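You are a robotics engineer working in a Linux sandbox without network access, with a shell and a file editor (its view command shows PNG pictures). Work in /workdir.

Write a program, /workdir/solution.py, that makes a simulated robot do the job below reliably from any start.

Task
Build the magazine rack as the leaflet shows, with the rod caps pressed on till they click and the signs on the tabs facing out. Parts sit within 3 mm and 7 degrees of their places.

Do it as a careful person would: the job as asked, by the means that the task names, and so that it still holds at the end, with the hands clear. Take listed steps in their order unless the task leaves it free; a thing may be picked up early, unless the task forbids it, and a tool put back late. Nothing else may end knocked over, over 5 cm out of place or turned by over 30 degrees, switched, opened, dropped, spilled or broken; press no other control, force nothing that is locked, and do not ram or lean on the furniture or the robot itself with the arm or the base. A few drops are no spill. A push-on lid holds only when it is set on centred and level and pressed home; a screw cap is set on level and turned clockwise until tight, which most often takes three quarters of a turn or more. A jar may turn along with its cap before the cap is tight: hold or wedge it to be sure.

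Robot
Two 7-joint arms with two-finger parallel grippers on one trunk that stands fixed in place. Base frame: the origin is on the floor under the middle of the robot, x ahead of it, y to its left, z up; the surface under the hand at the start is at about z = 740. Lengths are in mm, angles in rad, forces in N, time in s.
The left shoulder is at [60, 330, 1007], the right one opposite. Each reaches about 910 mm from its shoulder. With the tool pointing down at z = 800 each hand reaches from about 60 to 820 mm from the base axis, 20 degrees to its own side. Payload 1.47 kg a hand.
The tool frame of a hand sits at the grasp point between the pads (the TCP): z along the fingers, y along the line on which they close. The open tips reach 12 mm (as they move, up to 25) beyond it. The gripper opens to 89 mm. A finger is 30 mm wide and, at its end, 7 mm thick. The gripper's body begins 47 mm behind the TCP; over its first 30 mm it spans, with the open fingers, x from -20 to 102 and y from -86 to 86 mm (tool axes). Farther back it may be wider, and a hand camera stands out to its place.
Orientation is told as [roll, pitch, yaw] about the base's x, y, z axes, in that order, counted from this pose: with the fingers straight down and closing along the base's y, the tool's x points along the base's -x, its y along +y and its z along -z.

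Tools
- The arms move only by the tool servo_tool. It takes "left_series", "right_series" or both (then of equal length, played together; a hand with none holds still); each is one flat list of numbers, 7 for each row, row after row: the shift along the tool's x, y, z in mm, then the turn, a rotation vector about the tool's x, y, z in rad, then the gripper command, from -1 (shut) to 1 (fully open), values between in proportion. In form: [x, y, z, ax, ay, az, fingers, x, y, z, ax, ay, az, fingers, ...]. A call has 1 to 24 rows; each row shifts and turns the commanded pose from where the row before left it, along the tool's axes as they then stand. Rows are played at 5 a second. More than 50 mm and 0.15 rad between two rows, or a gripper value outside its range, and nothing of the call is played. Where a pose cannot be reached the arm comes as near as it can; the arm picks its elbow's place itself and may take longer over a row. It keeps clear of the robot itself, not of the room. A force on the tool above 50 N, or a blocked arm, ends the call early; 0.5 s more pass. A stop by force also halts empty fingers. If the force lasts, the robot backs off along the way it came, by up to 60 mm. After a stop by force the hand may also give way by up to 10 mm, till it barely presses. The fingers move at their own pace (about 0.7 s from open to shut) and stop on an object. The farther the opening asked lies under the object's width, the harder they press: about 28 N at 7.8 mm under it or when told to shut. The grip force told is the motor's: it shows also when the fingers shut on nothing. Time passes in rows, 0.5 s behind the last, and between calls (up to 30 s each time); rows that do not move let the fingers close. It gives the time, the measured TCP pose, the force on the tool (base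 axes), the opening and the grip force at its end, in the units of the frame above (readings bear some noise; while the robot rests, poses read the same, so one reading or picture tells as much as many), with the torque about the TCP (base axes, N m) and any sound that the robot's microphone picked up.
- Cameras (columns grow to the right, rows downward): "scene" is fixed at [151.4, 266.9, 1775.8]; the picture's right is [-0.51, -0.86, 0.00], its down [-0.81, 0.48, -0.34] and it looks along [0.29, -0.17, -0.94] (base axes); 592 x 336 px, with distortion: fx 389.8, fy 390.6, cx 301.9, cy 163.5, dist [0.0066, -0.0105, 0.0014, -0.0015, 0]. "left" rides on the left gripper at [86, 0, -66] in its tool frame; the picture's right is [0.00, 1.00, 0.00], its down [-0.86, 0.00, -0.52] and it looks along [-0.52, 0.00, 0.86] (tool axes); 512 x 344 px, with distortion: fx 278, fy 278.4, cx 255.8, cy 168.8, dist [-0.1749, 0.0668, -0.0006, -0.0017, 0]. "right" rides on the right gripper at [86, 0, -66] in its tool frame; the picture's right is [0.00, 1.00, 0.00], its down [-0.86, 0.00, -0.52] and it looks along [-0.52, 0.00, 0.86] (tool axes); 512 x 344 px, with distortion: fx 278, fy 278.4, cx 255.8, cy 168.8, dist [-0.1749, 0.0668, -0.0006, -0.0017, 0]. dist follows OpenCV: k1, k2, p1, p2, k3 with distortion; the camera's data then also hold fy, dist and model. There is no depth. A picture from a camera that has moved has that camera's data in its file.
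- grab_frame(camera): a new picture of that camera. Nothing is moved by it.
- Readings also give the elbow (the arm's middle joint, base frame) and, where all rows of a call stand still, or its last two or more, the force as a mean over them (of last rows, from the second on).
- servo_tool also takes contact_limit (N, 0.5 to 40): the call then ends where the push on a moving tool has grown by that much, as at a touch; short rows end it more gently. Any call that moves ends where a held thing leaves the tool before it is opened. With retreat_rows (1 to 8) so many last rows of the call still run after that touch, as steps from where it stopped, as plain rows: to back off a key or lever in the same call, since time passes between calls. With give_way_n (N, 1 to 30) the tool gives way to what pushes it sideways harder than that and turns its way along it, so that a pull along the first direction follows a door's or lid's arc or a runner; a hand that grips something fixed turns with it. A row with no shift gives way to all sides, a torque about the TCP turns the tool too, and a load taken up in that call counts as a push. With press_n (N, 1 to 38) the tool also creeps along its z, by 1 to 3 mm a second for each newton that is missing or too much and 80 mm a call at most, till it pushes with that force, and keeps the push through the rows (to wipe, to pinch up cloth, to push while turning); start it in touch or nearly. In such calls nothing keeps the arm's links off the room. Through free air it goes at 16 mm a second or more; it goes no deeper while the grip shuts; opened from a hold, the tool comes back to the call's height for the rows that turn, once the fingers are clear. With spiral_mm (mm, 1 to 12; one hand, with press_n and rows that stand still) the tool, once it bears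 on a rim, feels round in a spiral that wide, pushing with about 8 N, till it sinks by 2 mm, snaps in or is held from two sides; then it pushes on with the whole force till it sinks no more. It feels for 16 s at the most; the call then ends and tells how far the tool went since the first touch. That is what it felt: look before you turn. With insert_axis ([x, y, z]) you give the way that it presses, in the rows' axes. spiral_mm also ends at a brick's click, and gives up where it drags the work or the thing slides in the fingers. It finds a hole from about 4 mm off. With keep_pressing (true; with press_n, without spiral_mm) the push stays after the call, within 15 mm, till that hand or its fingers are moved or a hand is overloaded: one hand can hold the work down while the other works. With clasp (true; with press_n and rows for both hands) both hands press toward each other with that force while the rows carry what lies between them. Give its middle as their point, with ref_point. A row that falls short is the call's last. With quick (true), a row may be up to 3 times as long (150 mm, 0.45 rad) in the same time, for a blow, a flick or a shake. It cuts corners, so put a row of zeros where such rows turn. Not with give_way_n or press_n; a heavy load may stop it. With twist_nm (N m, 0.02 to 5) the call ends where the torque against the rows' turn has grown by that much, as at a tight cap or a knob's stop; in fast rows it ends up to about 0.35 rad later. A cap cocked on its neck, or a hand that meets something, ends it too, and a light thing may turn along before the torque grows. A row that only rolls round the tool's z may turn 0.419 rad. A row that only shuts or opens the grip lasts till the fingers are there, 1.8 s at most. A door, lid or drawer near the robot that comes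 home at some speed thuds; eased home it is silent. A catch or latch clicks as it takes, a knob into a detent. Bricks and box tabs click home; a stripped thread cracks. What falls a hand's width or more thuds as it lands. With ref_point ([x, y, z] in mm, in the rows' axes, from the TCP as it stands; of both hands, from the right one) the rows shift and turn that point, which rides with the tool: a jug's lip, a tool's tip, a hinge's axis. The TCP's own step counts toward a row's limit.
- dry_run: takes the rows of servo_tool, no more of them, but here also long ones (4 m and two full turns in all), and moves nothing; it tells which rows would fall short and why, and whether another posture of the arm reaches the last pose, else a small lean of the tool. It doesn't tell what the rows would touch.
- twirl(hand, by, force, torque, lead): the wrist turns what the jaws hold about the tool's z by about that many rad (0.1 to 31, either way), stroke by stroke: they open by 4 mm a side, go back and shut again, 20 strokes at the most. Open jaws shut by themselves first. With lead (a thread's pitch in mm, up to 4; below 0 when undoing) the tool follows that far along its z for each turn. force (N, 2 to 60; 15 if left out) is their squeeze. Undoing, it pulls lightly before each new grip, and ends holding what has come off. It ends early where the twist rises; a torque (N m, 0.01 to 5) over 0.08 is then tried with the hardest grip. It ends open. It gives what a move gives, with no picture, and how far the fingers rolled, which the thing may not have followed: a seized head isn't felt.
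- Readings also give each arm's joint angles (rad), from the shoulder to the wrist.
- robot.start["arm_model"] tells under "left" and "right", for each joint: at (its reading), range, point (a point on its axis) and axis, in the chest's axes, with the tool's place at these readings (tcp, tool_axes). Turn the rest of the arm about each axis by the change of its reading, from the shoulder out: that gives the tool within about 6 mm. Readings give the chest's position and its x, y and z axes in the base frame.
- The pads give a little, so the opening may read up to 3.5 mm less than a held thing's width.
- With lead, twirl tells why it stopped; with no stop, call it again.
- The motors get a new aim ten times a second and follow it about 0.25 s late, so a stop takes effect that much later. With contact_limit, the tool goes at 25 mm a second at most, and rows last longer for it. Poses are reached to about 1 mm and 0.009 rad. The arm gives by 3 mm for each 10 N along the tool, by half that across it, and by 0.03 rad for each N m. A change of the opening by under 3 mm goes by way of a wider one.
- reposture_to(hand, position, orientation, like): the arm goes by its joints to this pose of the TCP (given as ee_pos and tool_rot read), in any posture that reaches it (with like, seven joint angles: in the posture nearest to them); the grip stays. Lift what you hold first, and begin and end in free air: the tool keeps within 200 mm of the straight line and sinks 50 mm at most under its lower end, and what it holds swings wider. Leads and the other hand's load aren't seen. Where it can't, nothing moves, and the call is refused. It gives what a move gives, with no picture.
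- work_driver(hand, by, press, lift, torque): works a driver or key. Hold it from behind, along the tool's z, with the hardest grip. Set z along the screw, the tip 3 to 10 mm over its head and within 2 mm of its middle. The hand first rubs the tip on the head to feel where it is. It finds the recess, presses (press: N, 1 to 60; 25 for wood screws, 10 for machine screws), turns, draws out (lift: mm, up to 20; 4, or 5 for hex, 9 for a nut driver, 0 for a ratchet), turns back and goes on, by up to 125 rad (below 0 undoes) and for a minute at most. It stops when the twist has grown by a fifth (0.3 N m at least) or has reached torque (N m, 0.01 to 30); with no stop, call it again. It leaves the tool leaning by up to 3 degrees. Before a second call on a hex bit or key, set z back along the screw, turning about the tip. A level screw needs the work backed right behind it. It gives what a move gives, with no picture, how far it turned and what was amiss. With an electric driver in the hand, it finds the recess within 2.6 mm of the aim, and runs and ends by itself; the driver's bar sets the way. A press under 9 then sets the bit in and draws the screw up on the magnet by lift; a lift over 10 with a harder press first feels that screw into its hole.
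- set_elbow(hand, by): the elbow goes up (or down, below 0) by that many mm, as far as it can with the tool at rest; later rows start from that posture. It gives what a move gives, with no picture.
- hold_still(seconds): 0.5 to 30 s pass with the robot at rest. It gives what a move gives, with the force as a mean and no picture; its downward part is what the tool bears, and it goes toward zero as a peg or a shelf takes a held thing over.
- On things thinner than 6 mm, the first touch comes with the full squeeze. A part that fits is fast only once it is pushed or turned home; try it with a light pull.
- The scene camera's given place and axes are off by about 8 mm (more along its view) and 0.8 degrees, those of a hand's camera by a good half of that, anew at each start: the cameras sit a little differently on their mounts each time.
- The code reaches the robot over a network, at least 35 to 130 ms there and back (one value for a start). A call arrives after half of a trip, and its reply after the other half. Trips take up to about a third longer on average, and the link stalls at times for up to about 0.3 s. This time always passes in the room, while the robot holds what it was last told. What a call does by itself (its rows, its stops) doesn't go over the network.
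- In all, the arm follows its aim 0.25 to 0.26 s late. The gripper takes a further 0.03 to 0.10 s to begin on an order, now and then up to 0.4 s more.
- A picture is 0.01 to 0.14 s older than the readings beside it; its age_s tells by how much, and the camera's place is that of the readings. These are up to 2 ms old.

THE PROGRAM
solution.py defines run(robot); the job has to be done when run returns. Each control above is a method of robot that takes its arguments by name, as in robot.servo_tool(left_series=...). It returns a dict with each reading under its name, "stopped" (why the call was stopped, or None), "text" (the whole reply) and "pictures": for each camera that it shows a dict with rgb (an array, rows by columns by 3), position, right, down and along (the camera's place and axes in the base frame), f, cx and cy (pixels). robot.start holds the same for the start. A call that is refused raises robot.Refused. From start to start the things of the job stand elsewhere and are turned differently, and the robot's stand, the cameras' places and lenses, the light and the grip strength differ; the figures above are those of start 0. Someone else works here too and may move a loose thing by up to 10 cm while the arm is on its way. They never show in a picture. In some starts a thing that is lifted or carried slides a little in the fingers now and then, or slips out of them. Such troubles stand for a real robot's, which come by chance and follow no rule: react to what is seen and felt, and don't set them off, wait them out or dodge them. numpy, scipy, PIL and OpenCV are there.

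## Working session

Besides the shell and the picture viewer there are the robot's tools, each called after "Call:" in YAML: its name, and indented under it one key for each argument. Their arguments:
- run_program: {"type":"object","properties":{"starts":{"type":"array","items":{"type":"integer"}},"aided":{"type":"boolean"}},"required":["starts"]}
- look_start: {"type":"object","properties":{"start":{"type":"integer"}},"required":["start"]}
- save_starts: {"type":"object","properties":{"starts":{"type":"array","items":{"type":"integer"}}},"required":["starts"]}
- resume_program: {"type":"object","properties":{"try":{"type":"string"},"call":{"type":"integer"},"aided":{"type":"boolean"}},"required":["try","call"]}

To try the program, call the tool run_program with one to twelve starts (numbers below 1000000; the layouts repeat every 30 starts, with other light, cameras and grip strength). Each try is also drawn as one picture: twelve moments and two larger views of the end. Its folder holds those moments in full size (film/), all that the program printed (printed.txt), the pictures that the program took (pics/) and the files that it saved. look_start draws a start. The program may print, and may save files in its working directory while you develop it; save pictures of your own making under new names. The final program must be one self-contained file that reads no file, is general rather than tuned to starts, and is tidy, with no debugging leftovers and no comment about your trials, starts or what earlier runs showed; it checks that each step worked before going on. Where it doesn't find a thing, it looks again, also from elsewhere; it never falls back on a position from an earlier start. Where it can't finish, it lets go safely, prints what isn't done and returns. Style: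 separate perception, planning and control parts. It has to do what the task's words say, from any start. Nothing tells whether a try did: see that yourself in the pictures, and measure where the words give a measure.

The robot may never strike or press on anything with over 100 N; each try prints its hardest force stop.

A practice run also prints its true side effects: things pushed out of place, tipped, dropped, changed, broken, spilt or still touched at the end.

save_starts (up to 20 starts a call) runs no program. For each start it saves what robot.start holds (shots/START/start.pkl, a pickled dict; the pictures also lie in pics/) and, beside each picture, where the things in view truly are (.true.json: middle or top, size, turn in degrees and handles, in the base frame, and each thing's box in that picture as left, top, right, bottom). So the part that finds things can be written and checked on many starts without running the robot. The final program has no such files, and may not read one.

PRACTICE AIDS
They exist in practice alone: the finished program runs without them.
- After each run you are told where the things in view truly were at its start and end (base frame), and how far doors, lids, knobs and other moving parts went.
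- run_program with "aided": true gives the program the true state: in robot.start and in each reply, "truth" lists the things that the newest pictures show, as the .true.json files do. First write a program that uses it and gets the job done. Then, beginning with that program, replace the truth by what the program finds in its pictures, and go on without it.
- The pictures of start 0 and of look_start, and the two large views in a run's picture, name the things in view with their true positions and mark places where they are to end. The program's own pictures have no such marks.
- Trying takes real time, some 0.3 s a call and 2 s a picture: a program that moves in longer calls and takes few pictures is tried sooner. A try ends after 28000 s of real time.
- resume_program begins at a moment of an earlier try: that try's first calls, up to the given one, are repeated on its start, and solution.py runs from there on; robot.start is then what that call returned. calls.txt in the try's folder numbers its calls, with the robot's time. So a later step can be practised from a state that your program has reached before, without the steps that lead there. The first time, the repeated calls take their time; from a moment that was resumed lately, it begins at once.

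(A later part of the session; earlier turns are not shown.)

```bash
cd /workdir && wc -l src/*.py && cat build.sh && ls runs | tail -8 && ls dev
```

```text
   123 src/1_head.py
    68 src/2_kit.py
   260 src/3_vision.py
   313 src/4_things.py
   317 src/4b_strays.py
   227 src/5_plan.py
   278 src/5b_rescue.py
   170 src/6_control.py
   824 src/7_steps.py
  2580 total
#!/bin/bash
# build.sh ["python line"]  -> solution.py with dev hooks
{ cat $(LC_ALL=C ls src/[1-9]*.py); echo; echo "$1"; cat dev/hook.py; } > solution.py
python3 -m py_compile solution.py
045_start43
046_start43
047_start0
047_start1
047_start10
047_start20
047_start3
047_start4
cal0.py
cal1.py
cal2.py
colourset.py
ex1.py
ex2.py
ex3.py
ex4.py
ex5.py
ex6.py
hook.py
k.sh
kin.py
layouts.pk
lib0.py
m.sh
meas.py
mksurv.py
mont.py
n.sh
off.py
reach.py
replay.py
src_v1
src_v2
src_v3
src_v4
src_v5
src_v6
src_v7
src_v8
stats.py
sub.py
surv
t1.py
tb.py
tp.py
ts.py
vis0.py
```

```bash
cd /workdir && cat src/4b_strays.py
```

```text
# ---------------------------------------------------------------------------------------------
# Perception: parts that are out of their places
# ---------------------------------------------------------------------------------------------

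STRAY_FIT = 0.5
SKIN = 3.0                         # things are known by their cores, which lie so far under their surfaces


def plate_core(plate):
    points = filled((SKIN - plate.length / 2, 0, SKIN), (plate.length / 2 - SKIN, 0, plate.height - SKIN), 3)
    return points[points[:, 2] <= plate.top_at(points[:, 0]) - SKIN]


def round_core(profile):
    ys, radii = np.transpose(profile)
    points = filled((-radii.max(), ys[0] + SKIN, -radii.max()), (radii.max(), ys[-1] - SKIN, radii.max()), 2)
    return points[np.hypot(points[:, 0], points[:, 2]) <= np.interp(points[:, 1], ys, radii) - SKIN + 0.5]


def box_core(x, y, length, width, height):
    reach = np.array([length, width]) / 2 - SKIN
    return filled((*((x, y) - reach), SKIN), (*((x, y) + reach), height - SKIN), 3)


def screen(x, y, length, width, height):
    """A box as a plate that hides things, with its pose."""
    return Plate("box", width, ((length / 2 - 2, 0), (length / 2 - 2, height - 2), (0, height - 2))), at(x, y)


def giving_way(plate, pose, points):
    """The least turn about its lower edge (rad) by which a standing board makes room for another's core."""
    x, y, z = (pose.inv() @ points).T
    beside = (np.abs(x) < plate.length / 2 - SKIN) & (z > 0) & (z < plate.top_at(x) - SKIN)
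    turns = [-side * np.min((side * y[beside] - plate.thickness + 1) / z[beside], initial=0) for side in (1, -1)]
    return min(turns, key=abs)


class Scene:
    """What is known to stand on the table; `things` are parts with their poses."""

    def __init__(self, mat, rack, things):
        self.mat, self.rack, self.things = mat, rack, things
        self.standing = [(part.plate, pose, 0) for part, pose in things if part.plate]
        for frame, box in ((rack @ at(z=-BASE_SIZE[2]), (0, 0, *BASE_SIZE)), (mat, TAB_RAIL)):
            plate, pose = screen(*box)
            self.standing.append((plate, frame @ pose, 0))
        self.boards = [(part.plate, pose) for part, pose in things if part.is_board]
        base = box_core(0, 0, *BASE_SIZE) - BASE_SIZE[2] * UP
        for x, y, length, width in slot_rectangles():
            base = base[(np.abs(base[:, :2] - (x, y)) > (length / 2 + SKIN, width / 2 + SKIN)).any(1)]
        fixed = np.concatenate([rack @ base, *(mat @ box_core(*holder) for holder in HOLDERS)])
        cores = [fixed, *(pose @ part.core for part, pose in things)]
        self.firm = KDTree(np.concatenate([fixed, *(pose @ part.core for part, pose in things if not part.is_board)]))
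        self.cores = KDTree(np.concatenate(cores))
        self.owners = np.repeat(np.arange(len(cores)), [len(core) for core in cores])

    def changed(self, old, new=None):
        """The scene with the thing at one pose moved to another, or else taken away."""
        things = [(part, new if pose is old else pose) for part, pose in self.things]
        return Scene(self.mat, self.rack, [(part, pose) for part, pose in things if pose])

    def height_over_ground(self, points):
        local = self.mat.inv() @ points
        on_mat = (np.abs(local[:, :2]) < np.array(MAT_SIZE) / 2 + SKIN).all(1)
        return local[:, 2] + np.where(on_mat, 0, MAT_Z - TABLE_Z)

    def clearance(self, balls):
        """The least gap between balls and the things, the ground, the leaflet or what lies off the board's ends."""
        centres, radii = balls[:, :3], balls[:, 3]
        x, y, z = (self.mat.inv() @ centres).T
        gaps = [self.cores.query(centres, distance_upper_bound=80)[0] - SKIN, self.height_over_ground(centres),
                np.maximum(190 + 0.4 * z - 0.9 * x, z - 260), np.maximum(480 - np.abs(y), z - 110)]
        return (np.min(gaps, axis=0) - radii).min()

    def count_between(self, tool, gap):
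        """How many parts there are between the open fingers."""
        between = tool @ filled((-15, -gap / 2, tip_reach(gap) - 45), (15, gap / 2, tip_reach(gap) + 2), 3)
        apart, index = self.cores.query(between, distance_upper_bound=3)
        return np.count_nonzero(np.unique(self.owners[index[apart < 3]]))

    def free_spot(self, part, pose):
        """Where a part can be set down: a board where it lay, a small one right of the base, where most room is."""
        if part.is_board:
            return self.mat @ (self.mat.inv() @ pose @ part.middle * (1, 1, 0))
        owner = self.owners[self.cores.query(pose @ part.middle)[1]]
        spots, around = grid(span(110, 10), span(80, 10) - 265, [5]), grid(span(30, 10), span(30, 10))
        room = KDTree(self.cores.data[self.owners != owner]).query(self.mat @ (spots[:, None] + around))[0]
        return self.mat @ (spots[room.min(1).argmax()] * (1, 1, 0))

    def has_room_for(self, core):
        """Whether a thing can lie there without being in or through another; boards may lean away from it."""
        inside = (self.firm.query(core, distance_upper_bound=9)[0] < 3.3) | (self.height_over_ground(core) < -2)
        return inside.mean() < 0.015 and all(abs(giving_way(*board, core)) < 0.2 for board in self.boards)


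def edge_volume(views, scene, xs, ys, zs):
    """For each point of a grid, how well the pictures that show it agree that an edge runs through it along x."""
    frame = scene.mat
    points, section = frame @ grid(xs, ys, zs), frame @ grid([0], ys, zs)
    total = count = 0
    for view in views:
        right, down = view.slopes(None)
        along = unit(np.subtract(*view.project(frame @ grid((-100, 100), [(frame.inv() @ view.pose.p)[1]]))))
        across, lengthwise = (np.linalg.norm(right * u + down * v, axis=-1) for u, v in (along[::-1] * (1, -1), along))
        strength = np.float32(np.maximum(across - lengthwise, 0))
        pixels = view.project(points)
        shown = view.shows(pixels) & np.tile(~hidden(section, view.pose.p, scene.standing), len(xs))
        total, count = total + shown * view.sample(strength / (strength + 0.06), pixels), count + shown
    return (total / np.maximum(count, 3)).reshape(len(xs), len(ys), len(zs))


def toppled_poses(views, scene, plate):
    """Poses of a board across the table for which its upper and lower rim lie on edges; the best come first."""
    cell, margin = 2.0, 95
    xs, ys, zs = span(90, 15), span(650, cell), np.arange(-50, 250, cell)
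    volume = np.float32(ndimage.maximum_filter(edge_volume(views, scene, xs, ys, zs), (1, 3, 3)))
    rims = np.array([(x, 0, z) for x in xs for z in (0, plate.top_at(x))])
    weights = np.tile((1, 2), len(xs))
    rolls, places = span(98, 2), np.arange(len(ys) - 2 * margin)
    turns = list(product(span(5, 2.5), span(19.5, 1.5)))
    scores, poses = [], []
    for roll in rolls:
        heights = 24 if abs(roll) > 70 else 14
        sums = np.zeros((len(turns), len(places), heights), np.float32)
        for total, (pitch, yaw) in zip(sums, turns):
            cells = np.round(at(0, 0, 0, roll, pitch, yaw) @ rims / cell).astype(int) + (0, margin, 25)
            for k, (_, y, z) in enumerate(cells):
                total += weights[k] * volume[k // 2, y:y + len(places), z:z + heights]
        turn, height = np.divmod(sums.transpose(1, 0, 2).reshape(len(places), -1).argmax(1), heights)
        scores.append(sums[turn, places, height])
        poses.append([(SLOT_X / 2, ys[margin + k], cell * height[k], roll, *turns[turn[k]]) for k in places])
    scores = np.array(scores)
    peaks = np.argwhere(scores == ndimage.maximum_filter(scores, (3, 5)))
    return (scene.mat @ at(*poses[roll][place]) for roll, place in peaks[np.argsort(-scores[tuple(peaks.T)])])


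def upright_poses(views, scene, part):
    """Poses of a standing board for which its top lies on edges; the best come first."""
    shifts = grid([SLOT_X / 2], np.arange(-150, 400), (0, SLOT_DEPTH, BASE_SIZE[2]))
    return [found.pose for found in distinct(search(views, part.at_rest, [scene.mat], shifts), (9, 10, 30), 7)]


def plain_face(views, scene, pose):
    """The share of a board's face, as far as it shows, that looks like wood and is free of edges."""
    face = pose @ grid((-80, -65, -50, 50, 65, 80), [0], np.arange(12, 112, 2))
    standing = [(plate, place, 5) for plate, place, _ in scene.standing]
    plain = []
    for view in views:
        if abs(unit(view.pose.p - face.mean(0)) @ pose.axes[:, 1]) > 0.3:
            pixels = view.project(face[~hidden(face, view.pose.p, standing)])
            pixels = pixels[view.shows(pixels)]
            red, _, blue = view.sample(view.rgb, pixels).T
            plain += list((view.sample(view.steepness, pixels) < 0.1) & (red > 1.12 * blue))
    return np.mean(plain) if len(plain) > 40 else 0.0


def find_stray_board(views, scene, part):
    """A board that leans or lies on other things, or stands where it should not.

    Many long edges run alike on the table, so its short ones tell it from a chance pair of those.
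    """
    def has_room(pose):
        return scene.has_room_for(pose @ part.core[::7])

    def ends(eye):
        whole = part.whole.outline(eye)
        return whole.only(np.abs(whole.along[:, 2]) > 0.55)

    def settled(pose):
        near = nearest_views(views, pose @ part.middle, 7)
        return fit(near, behind(scene.standing, part.whole, pose), pose, (3, 3, 3, 3, 2, 2))

    def best_of(poses):
        pose, quality = settled(max(map(settled, poses), key=lambda found: found.quality).pose)
        near = nearest_views(views, pose @ part.middle, 7)
        at_ends = fit(near, behind(scene.standing, Shape(ends), pose), pose, np.zeros(6), reaches=(1.5,)).quality
        note('   stray', P6(scene.mat.inv() @ pose).round(), round(quality, 2), round(at_ends, 2), round(plain_face(near, scene, pose), 2), has_room(pose))
        return Found(pose, np.sqrt(quality * at_ends) * plain_face(near, scene, pose) ** 2)

    fits, guesses = [], chain(upright_poses(views, scene, part), islice(toppled_poses(views, scene, part.plate), 400))
    for pose in islice((pose for pose in guesses if has_room(pose) and plain_face(views, scene, pose) > 0.77), 24):
        near, shape = nearest_views(views, pose @ part.middle, 7), behind(scene.standing, Shape(ends), pose)
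        shifted = distinct(search(near, shape, [pose], grid(span(60, 1.5), (-2, 0, 2))), (5, 9, 9), 3)
        fits.append(best_of(rough.pose for rough in shifted))
    for pose, _ in sorted(fits, key=lambda found: -found.quality)[:2]:
        fits.append(best_of(pose @ at(0, across, part.middle[2] + along, roll=roll) @ Pose(-part.middle)
                            for across, along, roll in [*grid(span(4, 4), [0], span(4, 4)), (0, -6, 0), (0, 6, 0)]))
    return max((found for found in fits if has_room(found.pose)), key=lambda found: found.quality,
               default=Found(None, 0))


def nearest_views(views, point, count):
    return sorted(views, key=lambda view: np.linalg.norm((view.pose.p - point)[:2]))[:count]


def colour_crossings(views, scene, colour):
    """Patches of a colour that belong to nothing known, by where the most lines of sight to them meet."""
    rays = [(k, view.pose.p, unit(scene.mat @ spot - view.pose.p))
            for k, view in enumerate(views) for spot in islice(colour_spots(view, colour, scene.mat), 20)]
    if not rays:
        return []
    owners, eyes, ways = map(np.array, zip(*rays))
    flats = np.eye(3) - ways[:, :, None] * ways[:, None]
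    spots = []
    for pair in np.argwhere(np.triu(ways @ ways.T < 0.98) & (owners[:, None] != owners)):
        point = np.linalg.solve(flats[pair].sum(0), np.einsum("nij,nj->i", flats[pair], eyes[pair]))
        misses = np.linalg.norm(np.cross(point - eyes, ways), axis=1)
        if misses[pair].max() < 3 and -5 < scene.height_over_ground(point[None])[0] < 190:
            spots.append(Found(Pose(point), len(set(owners[misses < 4])) - misses[pair].max() / 10))
    spots = distinct(sorted(spots, key=lambda spot: -spot.quality), (20, 20, 40), 30)
    return [spot.pose.p for spot in spots
            if scene.cores.query(spot.pose.p)[0] > 3.5 and abs((scene.mat.inv() @ spot.pose.p)[0]) < 230]


def find_stray_at(views, scene, part, spot):
    """A small part whose coloured patch is at this spot, however it lies."""
    def shape_at(pose):
        return behind(scene.standing, part.whole, pose)

    poses = [Pose(spot) @ attitude @ Pose(-part.middle) for attitude in part.attitudes()]
    shifts = grid(span(4.5, 1.5), span(4.5, 1.5), span(2, 2))
    rough = []
    for pose in poses:
        scores = np.mean([edge_strength(view, shape_at(pose), pose, shifts) for view in views], axis=0)
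        rough.append(Found(pose.shifted(shifts[scores.argmax()]), scores.max()))
    rough.sort(key=lambda found: -found.quality)
    fits = [fit(views, shape_at(pose), pose, (3, 3, 3, 12, 12, 12)) for pose, _ in rough[:8]]
    best = max(fits, key=lambda found: found.quality * scene.has_room_for(found.pose @ part.core))
    if part.reversal:
        fits = [fit(views, shape_at(pose), pose, (1, 1, 1, 3, 3, 3), reaches=(2.5, 1.5))
                for pose in (best.pose, best.pose @ part.reversal)]
        note('   reversal', [round(f.quality, 2) for f in fits])
        best = max(fits, key=lambda found: found.quality)
    note('   stray', P6(scene.mat.inv() @ best.pose), round(best.quality, 2))
    return Found(sign_side(views, levelled(best.pose)), best.quality) if part.plate else best


def levelled(tab):
    """A tab that is nearly flat lies quite flat, since no step on the table is that low."""
    middle = tab @ at(z=TAB.height / 2)
    tilt = np.cross(middle.axes[:, 1], UP) * np.sign(middle.axes[2, 1])
    if np.linalg.norm(tilt) > 0.11:
        return tab
    return Pose(middle.p, rotation(tilt) @ middle.axes) @ at(z=-TAB.height / 2)


def sign_side(views, tab):
    """The pose of a tab that has been found by its outline, turned so that its sign is on the right face."""
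    view = max(views, key=lambda view: abs(unit(view.pose.p - tab.p) @ tab.axes[:, 1]))
    if (view.pose.p - tab.p) @ tab.axes[:, 1] < 0:
        tab = tab @ at(yaw=180)
    colours = view.colours(tab @ grid(span(12, 1), [TAB.thickness / 2], SIGN_Z + span(12, 1)))
    variety = np.linalg.norm((colours / (colours.sum(1, keepdims=True) + 1)).std(0)) if len(colours) else 0
    note('   sign', round(variety, 3))
    return tab if variety > 0.02 else tab @ at(yaw=180)


def leaning(views, part, upright):
    """A board in a slot or a fork, where it has some play, by its top."""
    found = find_along(nearest_views(views, upright.p, 3), part.at_rest, upright, 19)
    lean = upright.step_to(found.pose)[1] / part.plate.height
    return Found(upright.nudged((0, 0, 0, -lean, 0, 0)), found.quality)


def boards_in_forks(views, mat):
    for fork in FORKS:
        for part in (END_BOARD_PART, DIVIDER_PART):
            pose, quality = leaning(views, part, mat @ at(y=fork))
            note('   fork', fork, part.name, P6(pose)[3], round(quality, 2))
            if quality > GOOD_FIT:
                yield part, pose
                break


def find_stray(views, scene, part):
    """Such a part that is not among the things known."""
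    if part.is_board:
        return find_stray_board(views, scene, part)
    finds = (find_stray_at(nearest_views(views, spot, 5), scene, part, spot)
             for spot in colour_crossings(views, scene, part.colour)[:4])
    return next((found for found in finds if found.quality > STRAY_FIT), Found(None, 0))


def take_stock(views, mat, rack, built, doubted):
    """All parts with their poses, and those among them that are neither in the rack nor in their holders.

    Parts of the doubted kind are taken for strays wherever they are.
    """
    seen, unseen, strays = [], [], []
    for part, place in built:
        pose, quality = leaning(views, part, rack @ place) if part.is_board else (rack @ place, 1)
        (seen if quality > FAIR_FIT else unseen).append((part, pose if quality > FAIR_FIT else rack @ place))

    def lacking(kind):
        return kind.count - sum(part is kind for part, _ in seen + unseen + strays)

    for part, pose in boards_in_forks(views, mat):
        if lacking(part) and part is not doubted:
            seen.append((part, pose))
    for part in KIT:
        if lacking(part) and part is not doubted and not part.is_board:
            finds = part.finder(nearest_views(views, mat @ (0, -260, 0), 3), mat, part)
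            seen += [(part, found.pose) for found in finds[:lacking(part)]]
    for alike in (KIT[:2], *([part] for part in KIT[2:])):
        while wanted := list(filter(lacking, alike)):
            scene = Scene(mat, rack, seen + strays)
            part, (pose, quality) = max(((part, find_stray(views, scene, part)) for part in wanted),
                                        key=lambda find: find[1].quality)
            if quality < STRAY_FIT:
                note('   lacking', [(part.name, lacking(part)) for part in wanted])
                break
            strays.append((part, pose))
            seen = [(kind, place.nudged((0, 0, 0, giving_way(kind.plate, place, pose @ part.core), 0, 0))
                     if kind.is_board and part.is_board else place) for kind, place in seen]
    return seen + unseen + strays, strays
```

```bash
cd /workdir && cat src/7_steps.py
```

```text
# ---------------------------------------------------------------------------------------------
# Control: the workplace
# ---------------------------------------------------------------------------------------------

class Bench:
    """Knows the hands, where the rack stands and what is in it."""

    def __init__(self, robot):
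        self.link = Link(robot)
        self.left, self.right = self.link.hands
        self.tab_hand = None
        self.rack = self.mat = None
        self.built = []            # the parts in the rack, with their places there
        self.sightings = {}        # by a part's name: where such parts were seen in their holders,
        self.fetched = {}          # and the load that was last taken from there

    def other(self, hand):
        return self.right if hand is self.left else self.left

    def travel(self, hand, target, opening=None, step=40, rest=0):
        """Takes a hand over everything to a pose. Its fingers move only once they are up."""
        corners = [self.rack @ pose for pose in route(self.rack.inv() @ hand.aim, self.rack.inv() @ target)]
        if opening not in (None, hand.opening):
            if distance(hand.aim, corners[0]) > 5:
                hand.go(corners.pop(0), step=step)
            hand.opening = opening
        hand.go(*corners, step=step, rest=rest)

    def look_from(self, hand, viewpoint_on_rack):
        self.travel(hand, self.rack @ viewpoint_on_rack, opening=None if hand.load else FULL_GAP, rest=2)
        return hand.look()

    def park(self, hand):
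        self.travel(hand, self.mat @ at(z=BASE_SIZE[2]) @ PARKING[hand.side])

    # Step 1: the base -------------------------------------------------------------------------

    def survey_base(self):
        for hand in (self.left, self.right):
            hand.go(hand.aim.shifted((0, 0, max(0.0, TABLE_Z + 340 - hand.aim.p[2]))))
        self.right.swing_to(tool_at((400, -400, TABLE_Z + 340), 120))
        overviews = [viewpoint((x, y, MAT_Z), 450, 180, 80) for x, y in ((450, 130), (450, 330), (400, -70))]
        self.left.swing_to(overviews[0])
        for overview in overviews:
            self.left.go(overview)
            views = [self.left.look()]
            self.rack, quality = find_base(views[0])
            if quality > GOOD_FIT:
                break
        else:
            raise Trouble("the base is not to be seen")
        for hand in (self.left, self.right):
            views += [self.look_from(hand, viewpoint(*sight)) for sight in CALIBRATION_SIGHTS[hand.side]]
            self.rack, quality = calibrate(views, self.rack)
            self.mat = self.rack @ at(z=-BASE_SIZE[2])
            note('cal', P6(self.rack), quality, hand.camera.mount_error * [1, 1, 1, 1e3, 1e3, 1e3])
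            if quality < GOOD_FIT:
                raise Trouble("the pictures of the base do not agree")
            hand.camera.grey = grey_of_mat([view for view in views if view.camera is hand.camera], self.mat)
            if hand is self.left:
                self.park(hand)

    def base_shape(self):
        standing = [(part.plate, place, 0.05 * part.plate.height) for part, place in self.built if part.plate]
        return behind(standing, BASE_SHAPE, Pose())

    def follow_base(self, hand, view, noise=0.9):
        """Keeps up with the base, which stands loose. Tells whether the picture showed it about where it was."""
        shape = self.base_shape()
        found = first = refit_base([view], shape, self.rack)
        if found.quality < GOOD_FIT:
            note('base lost', found.quality)
            lookouts = BASE_FROM_FRONT if hand is self.tab_hand else BASE_FROM_RIGHT
            found = refind_base([self.look_from(hand, lookout) for lookout in lookouts], shape, self.rack)
        note('base', P6(self.rack.inv() @ found.pose)[[0, 1, 5]], round(found.quality, 2))
        if found.quality < GOOD_FIT:
            raise Trouble("the base is not to be seen")
        corners = grid((-130, 130), (-80, 80))
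        shift = np.linalg.norm(found.pose @ corners - self.rack @ corners, axis=1).max()
        if shift > noise:
            self.rack = found.pose
        return found is first and shift < 5

    # Taking and leaving parts -----------------------------------------------------------------

    def sight(self, hand, part):
        """Where such a part lies, from an earlier look or a new one."""
        known = self.sightings.setdefault(part.name, [])
        for lookout in part.lookouts:
            if not known:
                known += part.finder([self.look_from(hand, place) for place in lookout], self.mat, part)
        if not known:
            raise Missing(f"no {part.name} is to be seen in its holder")
        return known.pop(0).pose

    def fetch(self, hand, part):
        """Takes a part and lifts it out of its holder, unless the hand has it already."""
        if hand.load:
            return
        for _ in range(3):
            place = self.sight(hand, part)
            above = (place @ part.grasp).shifted(55 * UP)
            self.travel(hand, above, opening=part.opening, rest=2)
            place, quality = fit([hand.look()], part.at_rest, place, (1.5, 1.5, 0.3, 0, 0, 1))
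            note('close', part.name, P6(self.rack.inv() @ place), round(quality, 2))
            if quality > FAIR_FIT and self.grip(hand, part, place):
                hand.load = self.fetched[part.name] = Load(part, squared_by_pads(part, hand.pose.inv() @ place), place)
                self.learn_sign(hand)
                hand.go(hand.aim.shifted(25 * UP), step=10)
                return
            hand.go(above)
            self.sightings[part.name].clear()
        raise Missing(f"the {part.name} could not be taken from its holder")

    def learn_sign(self, hand):
        if hand.load.part.plate is TAB and hand.load.sign is None:
            view = hand.look()
            hand.load.sign = sign_pattern(view, [view.tool @ hand.load.held])[0]

    def grip(self, hand, part, place):
        """Shuts the fingers on a part; a little higher, if they catch on its holder."""
        grasp = place @ part.grasp
        hand.close_in(grasp.shifted(28 * UP), UP, (12,))
        if hand.feel(grasp, limit=5, step=4):
            note('grip blocked', P6(grasp.inv() @ hand.pose))
            return False
        for lift in (0, 1, 2):
            if lift:
                hand.go(grasp.shifted(lift * UP))
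            hand.open_to(0)
            note('grip', lift, hand.gap, P6(grasp.inv() @ hand.pose))
            if hand.holds(part):
                return True
            hand.open_to(part.opening)
        return False

    def measure_load(self, hand, view):
        """Finds how the part lies between the fingers. Tells whether the picture showed it."""
        load, tool = hand.load, view.tool if view.camera is hand.camera else hand.pose
        guess = tool @ load.held
        found = find_carried(view, load.part, guess) if load.sign is None else follow_sign(view, load.sign, guess)
        note('held', P6(guess.inv() @ found.pose), round(found.quality, 2))
        if found.quality > FAIR_FIT:
            load.held = tool.inv() @ found.pose
        return found.quality > FAIR_FIT

    def release(self, hand, opening=None):
        """Lets a standing part settle between barely opened fingers before they leave it."""
        hand.open_to(hand.load.part.width + 3.5, rest=4)
        hand.load = None
        if opening:
            hand.open_to(opening)
        hand.go(hand.aim.shifted(35 * UP), step=10)

    def leave(self, hand):
        """Lets go of a rod's head or of a cap."""
        hand.load = None
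        hand.open_to(ROD_PART.opening)
        hand.go(hand.aim @ at(z=-50), step=15)


# ---------------------------------------------------------------------------------------------
# Control: getting back a part that is out of its place
# ---------------------------------------------------------------------------------------------

class Retriever(Bench):
    """Looks for parts that have fallen or been moved, and gets them into the hand that needs them."""

    spot = None                    # where the part in hand can be set down

    def way_for(self, hand, target):
        return high_way(hand.side, hand.aim, target, hand.load_points(), self.rack.p[2] + FREE_HEIGHT)

    def retreat(self, hand):
        if distance(hand.aim, RETREATS[hand.side]) > 80:
            hand.go(*self.way_for(hand, RETREATS[hand.side]))

    def survey(self, aside):
        """Pictures of the whole project board, from places that are shifted aside by so much."""
        rows = [(hand, SURVEYS[hand.side]) for hand in self.link.hands]
        views = []
        for hand, viewpoints in rows + [(self.tab_hand, FRONT_SURVEY)] * bool(self.tab_hand):
            self.retreat(self.other(hand))
            hand.go(*self.way_for(hand, self.rack @ viewpoints[0]))
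            for place in viewpoints:
                hand.raise_elbow()
                if hand.reaches([self.rack @ place.shifted(aside)]):
                    views.append(self.look_from(hand, place.shifted(aside)))
        found = refit_base(nearest_views(views, self.rack @ (-80, 0, 0), 4), self.base_shape(), self.rack)
        note('survey base', P6(self.rack.inv() @ found.pose)[[0, 1, 5]], round(found.quality, 2))
        if found.quality > GOOD_FIT:
            self.rack = found.pose
        return views

    def get_back(self, worker, part, place, missing):
        """Sees to it that a lost part is in its holder or in the worker's hand, unless it is in its place.

        Tells whether it is in its place.
        """
        self.sightings.clear()
        if self.right.holds(ROD_PART):
            self.leave(self.right)
        for hand in self.link.hands:
            hand.go(*self.way_for(hand, hand.aim)[:-1], step=20)
        tried, shifts = [], [(0, 0, 0), (40, 35, 0), (15, -35, 40)]
        for _ in range(10):
            things, strays = take_stock(self.survey(shifts[0]), self.mat, self.rack, self.built, missing and part)
            poses = [pose for kind, pose in strays if kind is part]
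            note('strays', [(kind.name, P6(self.mat.inv() @ pose).tolist()) for kind, pose in strays])
            if not poses and sum(kind is part for kind, _ in things) < part.count:
                shifts.pop(0)
                if not shifts:
                    raise Trouble(f"the {part.name} is nowhere to be seen")
                continue
            placed = part.plate is TAB and any(stands_in_slot(pose, self.rack @ place) for pose in poses)
            if placed or not poses or self.recover(worker, Scene(self.mat, self.rack, things), part, poses, tried):
                self.retreat(self.other(worker))
                worker.go(*self.way_for(worker, self.rack @ RESUMING["tabs" if part.plate is TAB else worker.side]))
                worker.raise_elbow()
                return placed
        raise Trouble(f"the {part.name} could not be got back")

    def recover(self, worker, scene, part, poses, tried):
        """One try at a stray part, in a way not tried yet. Tells whether the worker has it in its usual grasp."""
        for hand in self.link.hands:
            self.retreat(hand)
        if choice := self.choose_pick(worker, scene, part, poses, tried):
            hand, pose, pick = choice
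            note('pick', hand.side, 'grasp', P6(pick.grasp @ FINGERS_DOWN).round(), 'open', round(pick.opening), 'scoop', round(np.degrees(pick.scoop)), 'axis', (pose @ pick.tool).axes[:, 2], 'at', (self.mat.inv() @ pose @ pick.tool.p).round())
            tried.append(pose @ pick.tool)
            self.spot = scene.free_spot(part, pose)
            return self.pick_up(hand, part, pose, pick) and self.pass_on(hand, worker, part)
        if choice := part.is_board and self.choose_shove(worker, scene, part, poses, tried):
            hand, start, end = choice
            note('shove', hand.side, P6(self.mat.inv() @ start @ FINGERS_DOWN).round(), (end.p - start.p).round())
            tried.append(start)
            self.shove(hand, start, end)
            return False
        raise Trouble(f"the {part.name} lies where the fingers cannot get at it")

    def gets_to(self, hand, *tools):
        before = tools[0] @ at(z=-STANDOFF)
        return wrist_allows(hand.side, before) and hand.reaches([*self.way_for(hand, before), before, *tools])

    def choose_pick(self, worker, scene, part, poses, tried):
        """The easiest pick within reach, as (hand, the part's pose, pick)."""
        beyond = {side: [] for side in SHOULDERS}
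        for side, pose, pick in islice(ranked_picks(scene, part, poses, worker.side), 1500):
            tool = pose @ pick.tool
            if not (is_near(tool, tried, 8, 0.2) or is_near(tool, beyond[side], 30, 0.12)):
                if self.gets_to(getattr(self, side), tool):
                    return getattr(self, side), pose, pick
                beyond[side].append(tool)
        note('beyond', sum(map(len, beyond.values())))
        return None

    def choose_shove(self, worker, scene, part, poses, tried):
        """A push after which a board can be picked, as (hand, the tool's start and end)."""
        for pose in poses:
            for shift, ways in shoves(scene, part, pose):
                choice = next(((hand, start, end) for (start, end), hand in product(ways, self.link.hands)
                               if not is_near(start, tried, 8, 0.2) and self.gets_to(hand, start, end)), None)
                moved = pose.shifted(shift)
                if choice and self.choose_pick(worker, scene.changed(pose, moved), part, [moved], []):
                    return choice
        return None

    def approach(self, hand, tool):
        """Comes down and then along the fingers, nearly to a pose. Tells whether nothing was in the way."""
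        hand.go(*self.way_for(hand, tool @ at(z=-STANDOFF)))
        for back in (STANDOFF, 35, 25):
            if hand.feel(tool @ at(z=-back), limit=6, step=8):
                note('approach blocked', P6(tool.inv() @ hand.pose))
                return False
            hand.go(hand.aim)
        return True

    def shove(self, hand, start, end):
        """Pushes in strokes, since the finger's friction on the edge presses a board down more and more."""
        hand.opening = 0
        if self.approach(hand, start):
            if hand.feel(start, limit=3, step=2):
                hand.go(hand.aim @ at(z=hand.aim.step_to(hand.pose)[2] - 1))
            end, back = hand.aim.shifted(end.p - start.p), 5 * unit(start.p - end.p)
            for _ in range(8):
                met = hand.feel(end, limit=9, step=2.5)
                note('shoved', met, P6(end.inv() @ hand.pose), hand.reading('wrist_force'))
                hand.go(hand.aim.shifted(back))
                if not met:
                    break
        hand.feel(hand.aim @ at(z=-STANDOFF), limit=10, step=5)

    def pick_up(self, hand, part, pose, pick):
        """Takes a stray part and lifts it free. Tells whether it is held."""
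< truncated lines 295-526 >
...ft if self.rack.p[1] < 135 else self.right
        if self.tab_hand is self.left:
            self.right.go(tool_at((450, -600, TABLE_Z + 340), 90))
        self.tab_hand.swing_to(self.rack @ tool_at((-60, -150, 310), 0))

    def set_tab(self, part, index):
        if not self.tab_hand:
            self.choose_tab_hand()
        hand = self.tab_hand
        self.fetch(hand, part)
        for attempt in range(5):
            hover = hand.bringing(self.rack @ tab_slot(index) @ at(z=DIP + 10 + 3 * attempt))
            self.carry_tab(hover)
            view = hand.look()
            if self.measure_load(hand, view) and self.follow_base(hand, view, noise=0):
                if self.enter_slot(hand, TAB, self.rack @ tab_slot(index), unsure=hand.load_pose.p - view.pose.p):
                    return self.release(hand)
        raise Trouble(f"the {part.name} does not go into its slot")

    def carry_tab(self, target):
        hand = self.tab_hand
        if distance(hand.aim, target) < 40:
            hand.go(hand.aim.shifted(12 * UP), target, step=10, rest=2)
        else:
            hand.go(*(self.rack @ pose for pose in lane(*(self.rack.inv() @ pose for pose in (hand.aim, target)))),
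                    step=25, rest=2)

    def secure_tab(self, part, index):
        if not self.press_tab(index):
            raise Lost(f"the {part.name} has not stayed in its slot")
        if index and not self.press_tab(index - 1):
            raise Trouble("the tab beside it has left its slot")

    def press_tab(self, index):
        """Pushes a tab home with the shut fingers. The height at which they stop tells whether it is there."""
        hand = self.tab_hand
        on_top = self.rack @ tab_slot(index) @ pinch((0, 6, TAB.height - SLOT_DEPTH), -90, 13, 0, 1.4)
        hand.opening = 0
        hand.go(on_top.shifted(22 * UP), on_top.shifted(12 * UP), step=15, rest=2)
        for limit in (5, 10, 15):
            met = hand.feel(on_top.shifted(-7 * UP), limit=limit, step=1.2)
            too_high = hand.pose.p[2] - on_top.p[2]
            note('pressed', index, met, (hand.pose.p - on_top.p).round(2), hand.reading('wrist_force'))
            if too_high < 1.3:
                break
        hand.go(on_top.shifted(22 * UP), step=15)
        if too_high > 2.5:
            raise Trouble("a tab is jammed in its slot")
        return too_high > -3

    # Step 4: the rods -------------------------------------------------------------------------

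    def thread_rod(self, end):
        hand = self.right
        self.park(self.left)
        if not hand.load:
            self.follow_base(hand, self.look_from(hand, WATCH_POST))
        self.fetch(hand, ROD_PART)
        place = self.rack @ rod_place(end)
        before = place @ at(y=-ROD_LENGTH - 15)
        hand.go(hand.bringing(before @ at(y=-30)), hand.bringing(before), step=30, rest=2)
        for _ in range(5):
            if self.measure_load(hand, hand.look()):
                hand.close_in(hand.bringing(before @ at(y=10)), -place.axes[:, 1], (10, 5))
                if self.push_rod(place):
                    hand.load = None
                    self.straighten_boards(end)
                    self.leave(hand)
                    return
            hand.go(hand.bringing(before), step=10, rest=2)
        raise Trouble("the rod does not go through the boards")

    def push_rod(self, place):
        """Tells whether the rod went through. Once two boards guide it, the hand gives way to them."""
        hand = self.right
        if hand.feel(hand.bringing(place @ at(y=-135)), limit=6, step=5):
            note('rod blocked', P6(place.inv() @ hand.load_pose), hand.reading('wrist_force'), hand.reading('torque'))
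            return False
        for _ in range(4):
            hand.feel(hand.bringing(place @ at(y=-1)), limit=6, step=5, give_way_n=1)
            note('rod', P6(place.inv() @ hand.load_pose), hand.reading('wrist_force'), hand.reading('torque'))
            if (place.inv() @ hand.load_pose).p[1] > -5:
                return True
            hand.go(hand.aim.shifted(-12 * place.axes[:, 1]), step=6)
        return False

    def take_rod(self, end):
        """Grips a rod that lies in the rack by its head and brings it to its place. Gives that place."""
        hand = self.right
        for lookout in (WATCH_POST, WATCH_POST.shifted((40 * end, -40, 0))):
            view = self.look_from(hand, lookout)
            self.follow_base(hand, view)
            head = find_along([view], HEAD_END, self.rack @ rod_place(end) @ at(z=-0.7), 16)
            note('head', P6((self.rack @ rod_place(end)).inv() @ head.pose), round(head.quality, 2))
            if head.quality > GOOD_FIT:
                break
        else:
            raise Trouble("the rod's head is not to be seen")
        place = self.rack @ rod_place(end) @ at(y=-1)
        grasp = place @ at(y=place.step_to(head.pose)[1]) @ ROD_PART.grasp
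        self.travel(hand, grasp @ at(z=-60), opening=ROD_PART.opening)
        hand.go(grasp @ at(z=-30))
        if not hand.feel(grasp, limit=5, step=5):
            hand.open_to(0)
        if not hand.holds(ROD_PART):
            raise Trouble("the rod's head could not be gripped")
        hand.go(place @ ROD_PART.grasp, step=3)
        return place

    # Step 5: the caps -------------------------------------------------------------------------

    def fit_cap(self, end):
        """The left hand presses a cap on while the right one backs the rod."""
        hand, backer = self.left, self.right
        self.park(backer)
        self.fetch(hand, CAP_PART)
        self.travel(hand, hand.bringing(cap_place(self.rack @ rod_place(end)) @ at(y=60)), step=35)
        rod = self.take_rod(end)
        before = cap_place(rod) @ at(y=45)
        hand.go(hand.bringing(before), step=10, rest=2)
        for _ in range(4):
            if self.measure_load(hand, hand.look()) and self.press_cap(rod):
                self.leave(hand)
                backer.go(rod @ ROD_PART.grasp, step=3)
                self.straighten_boards(end)
                self.leave(backer)
                return
            hand.go(hand.bringing(before), step=10, rest=2)
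            backer.go(rod @ ROD_PART.grasp, step=3)
        raise Trouble("the cap does not click")

    def press_cap(self, rod):
        """Presses the cap on, and rocks it if it is home but askew. Tells whether it clicked."""
        hand, backer = self.left, self.right
        place, outward = cap_place(rod), rod.axes[:, 1]
        hand.close_in(hand.bringing(place @ at(y=20)), outward, (12, 6))
        self.link.sounds = ""
        met = hand.feel(hand.bringing(place @ at(y=2)), limit=8, step=1.5)
        for _ in range(10):
            note(met, P6(place.inv() @ hand.load_pose), hand.reading('wrist_force'), backer.reading('wrist_force'), (rod.inv() @ backer.pose @ ROD_PART.grasp.inv()).p, self.link.sounds)
            if "snap" in self.link.sounds or outward @ hand.reading("wrist_force") > 8:
                break
            self.link.together({hand: hand.aim.shifted(-1.5 * outward), backer: backer.aim.shifted(1.5 * outward)}, 2)
        pressed = hand.aim @ hand.load.held @ at(y=CAP_BORE_DEPTH / 2)
        for roll in (-4, 4, -8, 8, 0):
            if "snap" not in self.link.sounds:
                self.link.together({hand: hand.bringing(pressed @ at(roll=roll) @ at(y=-CAP_BORE_DEPTH / 2))}, 4)
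                note('rock', roll, hand.reading('wrist_force'), self.link.sounds)
        return "snap" in self.link.sounds

    # Setting the rack straight ----------------------------------------------------------------

    def leans(self, views):
        """For each board that is to be seen: how far its top lies to the left of its slot, its plate and its place."""
        leans = []
        for part, place in self.built:
            if part.is_board:
                found = find_along(views, part.at_rest, self.rack @ place, 19)
                if found.quality > FAIR_FIT:
                    leans.append(((self.rack @ place).step_to(found.pose)[1], part.plate, self.rack @ place))
        note('  leans', [round(float(a), 1) for a, *_ in leans])
        return sorted(leans, key=lambda lean: -abs(lean[0]))

    def straighten_boards(self, end):
        """Stands up the boards that a rod has dragged along, while the right hand still holds that rod."""
        before = np.inf
        for _ in range(10):
            leans = self.leans([self.look_from(self.left, TOP_VIEW)])
            worst = abs(leans[0][0]) if leans else 0
            if worst < 2.8 or before - 0.7 < worst < 5.5:
                break
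            before = worst
            self.straighten(*leans[0], -45 * end)
        self.park(self.left)

    def straighten(self, lean, plate, place, x):
        """Takes a board's top loosely between the fingers and brings it over its slot."""
        hand, top = self.left, place @ at(x, z=plate.height)
        grasp = pinch((0, 0, 0), 180, 0, plate.thickness, 10)
        self.travel(hand, top @ at(y=lean, z=25) @ grasp, opening=20)
        if not hand.feel(top @ at(y=lean) @ grasp, limit=4, step=4):
            hand.open_to(plate.thickness + 3.5)
            hand.go(top @ at(y=-1.5 * np.sign(lean)) @ grasp, step=2, rest=2)
            hand.open_to(18)
        hand.go(hand.aim.shifted(25 * UP), step=10)

    def rod_offset(self, end, from_left, from_right):
        """How far a rod lies from its place; None if its head or its cap is not to be seen."""
        rod = self.rack @ rod_place(end) @ at(z=-0.7)
        head = find_along([from_right], HEAD_END, rod, 16)
        cap = find_along([from_left], CAP_END, cap_place(rod), 16)
        note('  rod', end, P6(rod.inv() @ head.pose)[:3], round(head.quality, 2), P6(cap_place(rod).inv() @ cap.pose)[:3], round(cap.quality, 2))
        if min(head.quality, cap.quality) < FAIR_FIT or abs(cap_place(head.pose).step_to(cap.pose)[1]) > 3:
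            return None
        return abs(rod.step_to(head.pose)[1] + 0.6)

    def true_up(self):
        """Checks the boards, rods and caps, and sets them straight if they are not."""
        for aside in (0, -30, 20, -50, 0, -30):
            self.follow_base(self.right, self.look_from(self.right, WATCH_POST))
            self.park(self.right)
            views = [self.look_from(self.left, place.shifted((aside, 0, 0))) for place in (LEFT_VIEW, RIGHT_VIEW)]
            self.park(self.left)
            leans = self.leans(views)
            offsets = {end: self.rod_offset(end, *views) for end in (-1, 1)}
            if None in offsets.values() or len(leans) < DIVIDER_PART.count + END_BOARD_PART.count:
                continue
            end = max(offsets, key=offsets.get)
            if offsets[end] < 1.6 and abs(leans[0][0]) < 3.5:
                return
            self.take_rod(end)
            self.straighten_boards(end)
            self.leave(self.right)
        raise Trouble("the boards, rods and caps are not all to be seen in their places")

    # The whole job ----------------------------------------------------------------------------

    def steps(self):
        def boards(part, slots):
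            return [Step(f"{part.name} {k + 1}", partial(self.set_board, part, slot), part, seated(board_slot(slot)))
                    for k, slot in enumerate(slots)]

        ends = {"near": -1, "far": 1}
        return [Step("finding the base", self.survey_base),
                *boards(DIVIDER_PART, DIVIDER_SLOTS),
                *boards(END_BOARD_PART, END_BOARD_SLOTS),
                *(Step(f"{name} rod", partial(self.thread_rod, end), ROD_PART, rod_place(end))
                  for name, end in ends.items()),
                *(Step(f"{name} cap", partial(self.fit_cap, end), CAP_PART, cap_place(rod_place(end)))
                  for name, end in ends.items()),
                Step("setting the boards straight", self.true_up),
                *(Step(part.name, partial(self.set_tab, part, k), part, seated(tab_slot(k)),
                       partial(self.secure_tab, part, k)) for k, part in enumerate(TAB_PARTS))]

    def carry_out(self, step):
        """Does a step. If its part goes astray, it gets it back and begins anew."""
        loss = None
        for _ in range(6):
            worker = self.tab_hand or (self.right if step.part is ROD_PART else self.left)
            try:
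                if not (loss and self.get_back(worker, step.part, step.place, isinstance(loss, Missing))):
                    step.action()
                if step.finish:
                    step.finish()
                if step.part:
                    self.built.append((step.part, step.place))
                return
            except Lost as error:
                print(f"Looking again, since {error}.")
                note(f"Looking again, since {error}")
                loss = error
        raise loss

    def put_back(self, hand):
        """Returns a load to where it was taken. One that is caught in the rack is left there."""
        load = hand.load
        if not hand.feel(hand.aim.shifted(20 * UP), limit=8, step=4):
            home = hand.bringing(load.home)
            high = max(hand.aim.p[2], home.p[2] + END_BOARD.height + 25 if load.part.is_board else 0)
            hand.go(hand.aim.shifted((high - hand.aim.p[2]) * UP))
            self.travel(hand, home.shifted((high - home.p[2]) * UP))
            for across in (0, 1.5, -1.5):
                hand.go((home @ at(y=across)).shifted(35 * UP))
                hand.feel((home @ at(y=across)).shifted(-2 * UP), limit=5, step=2)
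                if hand.pose.p[2] - home.p[2] < 5:
                    break
        self.release(hand, load.part.opening)

    def stand_clear(self):
        """Lets go of everything safely and lifts both hands."""
        for hand in (self.left, self.right):
            try:
                if hand.holds(ROD_PART) and not (hand.load and clear_of_rack(hand.load.part, self.rack.inv() @ hand.load_pose)):
                    self.leave(hand)
                elif hand.load and hand.load.home:
                    self.put_back(hand)
                elif hand.load:
                    self.lay_down(hand)
                hand.go(hand.aim.shifted(max(0.0, MAT_Z + BASE_SIZE[2] + OVER_ALL - hand.aim.p[2]) * UP))
            except Trouble as trouble:
                print(f"The {hand.side} hand is not clear, since {trouble}")


def run(robot):
    builder = Builder(robot)
    steps = builder.steps()
    steps = dev_steps(builder)
    for count, step in enumerate(steps):
        note('=====', step.name)
        try:
            builder.carry_out(step)
        except Trouble as trouble:
            print(f"Stopped at: {step.name}, since {trouble}.")
            note(f"Stopped at: {step.name}, since {trouble}.")
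            print("Not done:", ", ".join(left.name for left in steps[count:]))
            break
    else:
        print("The rack is built.")
    builder.stand_clear()
```

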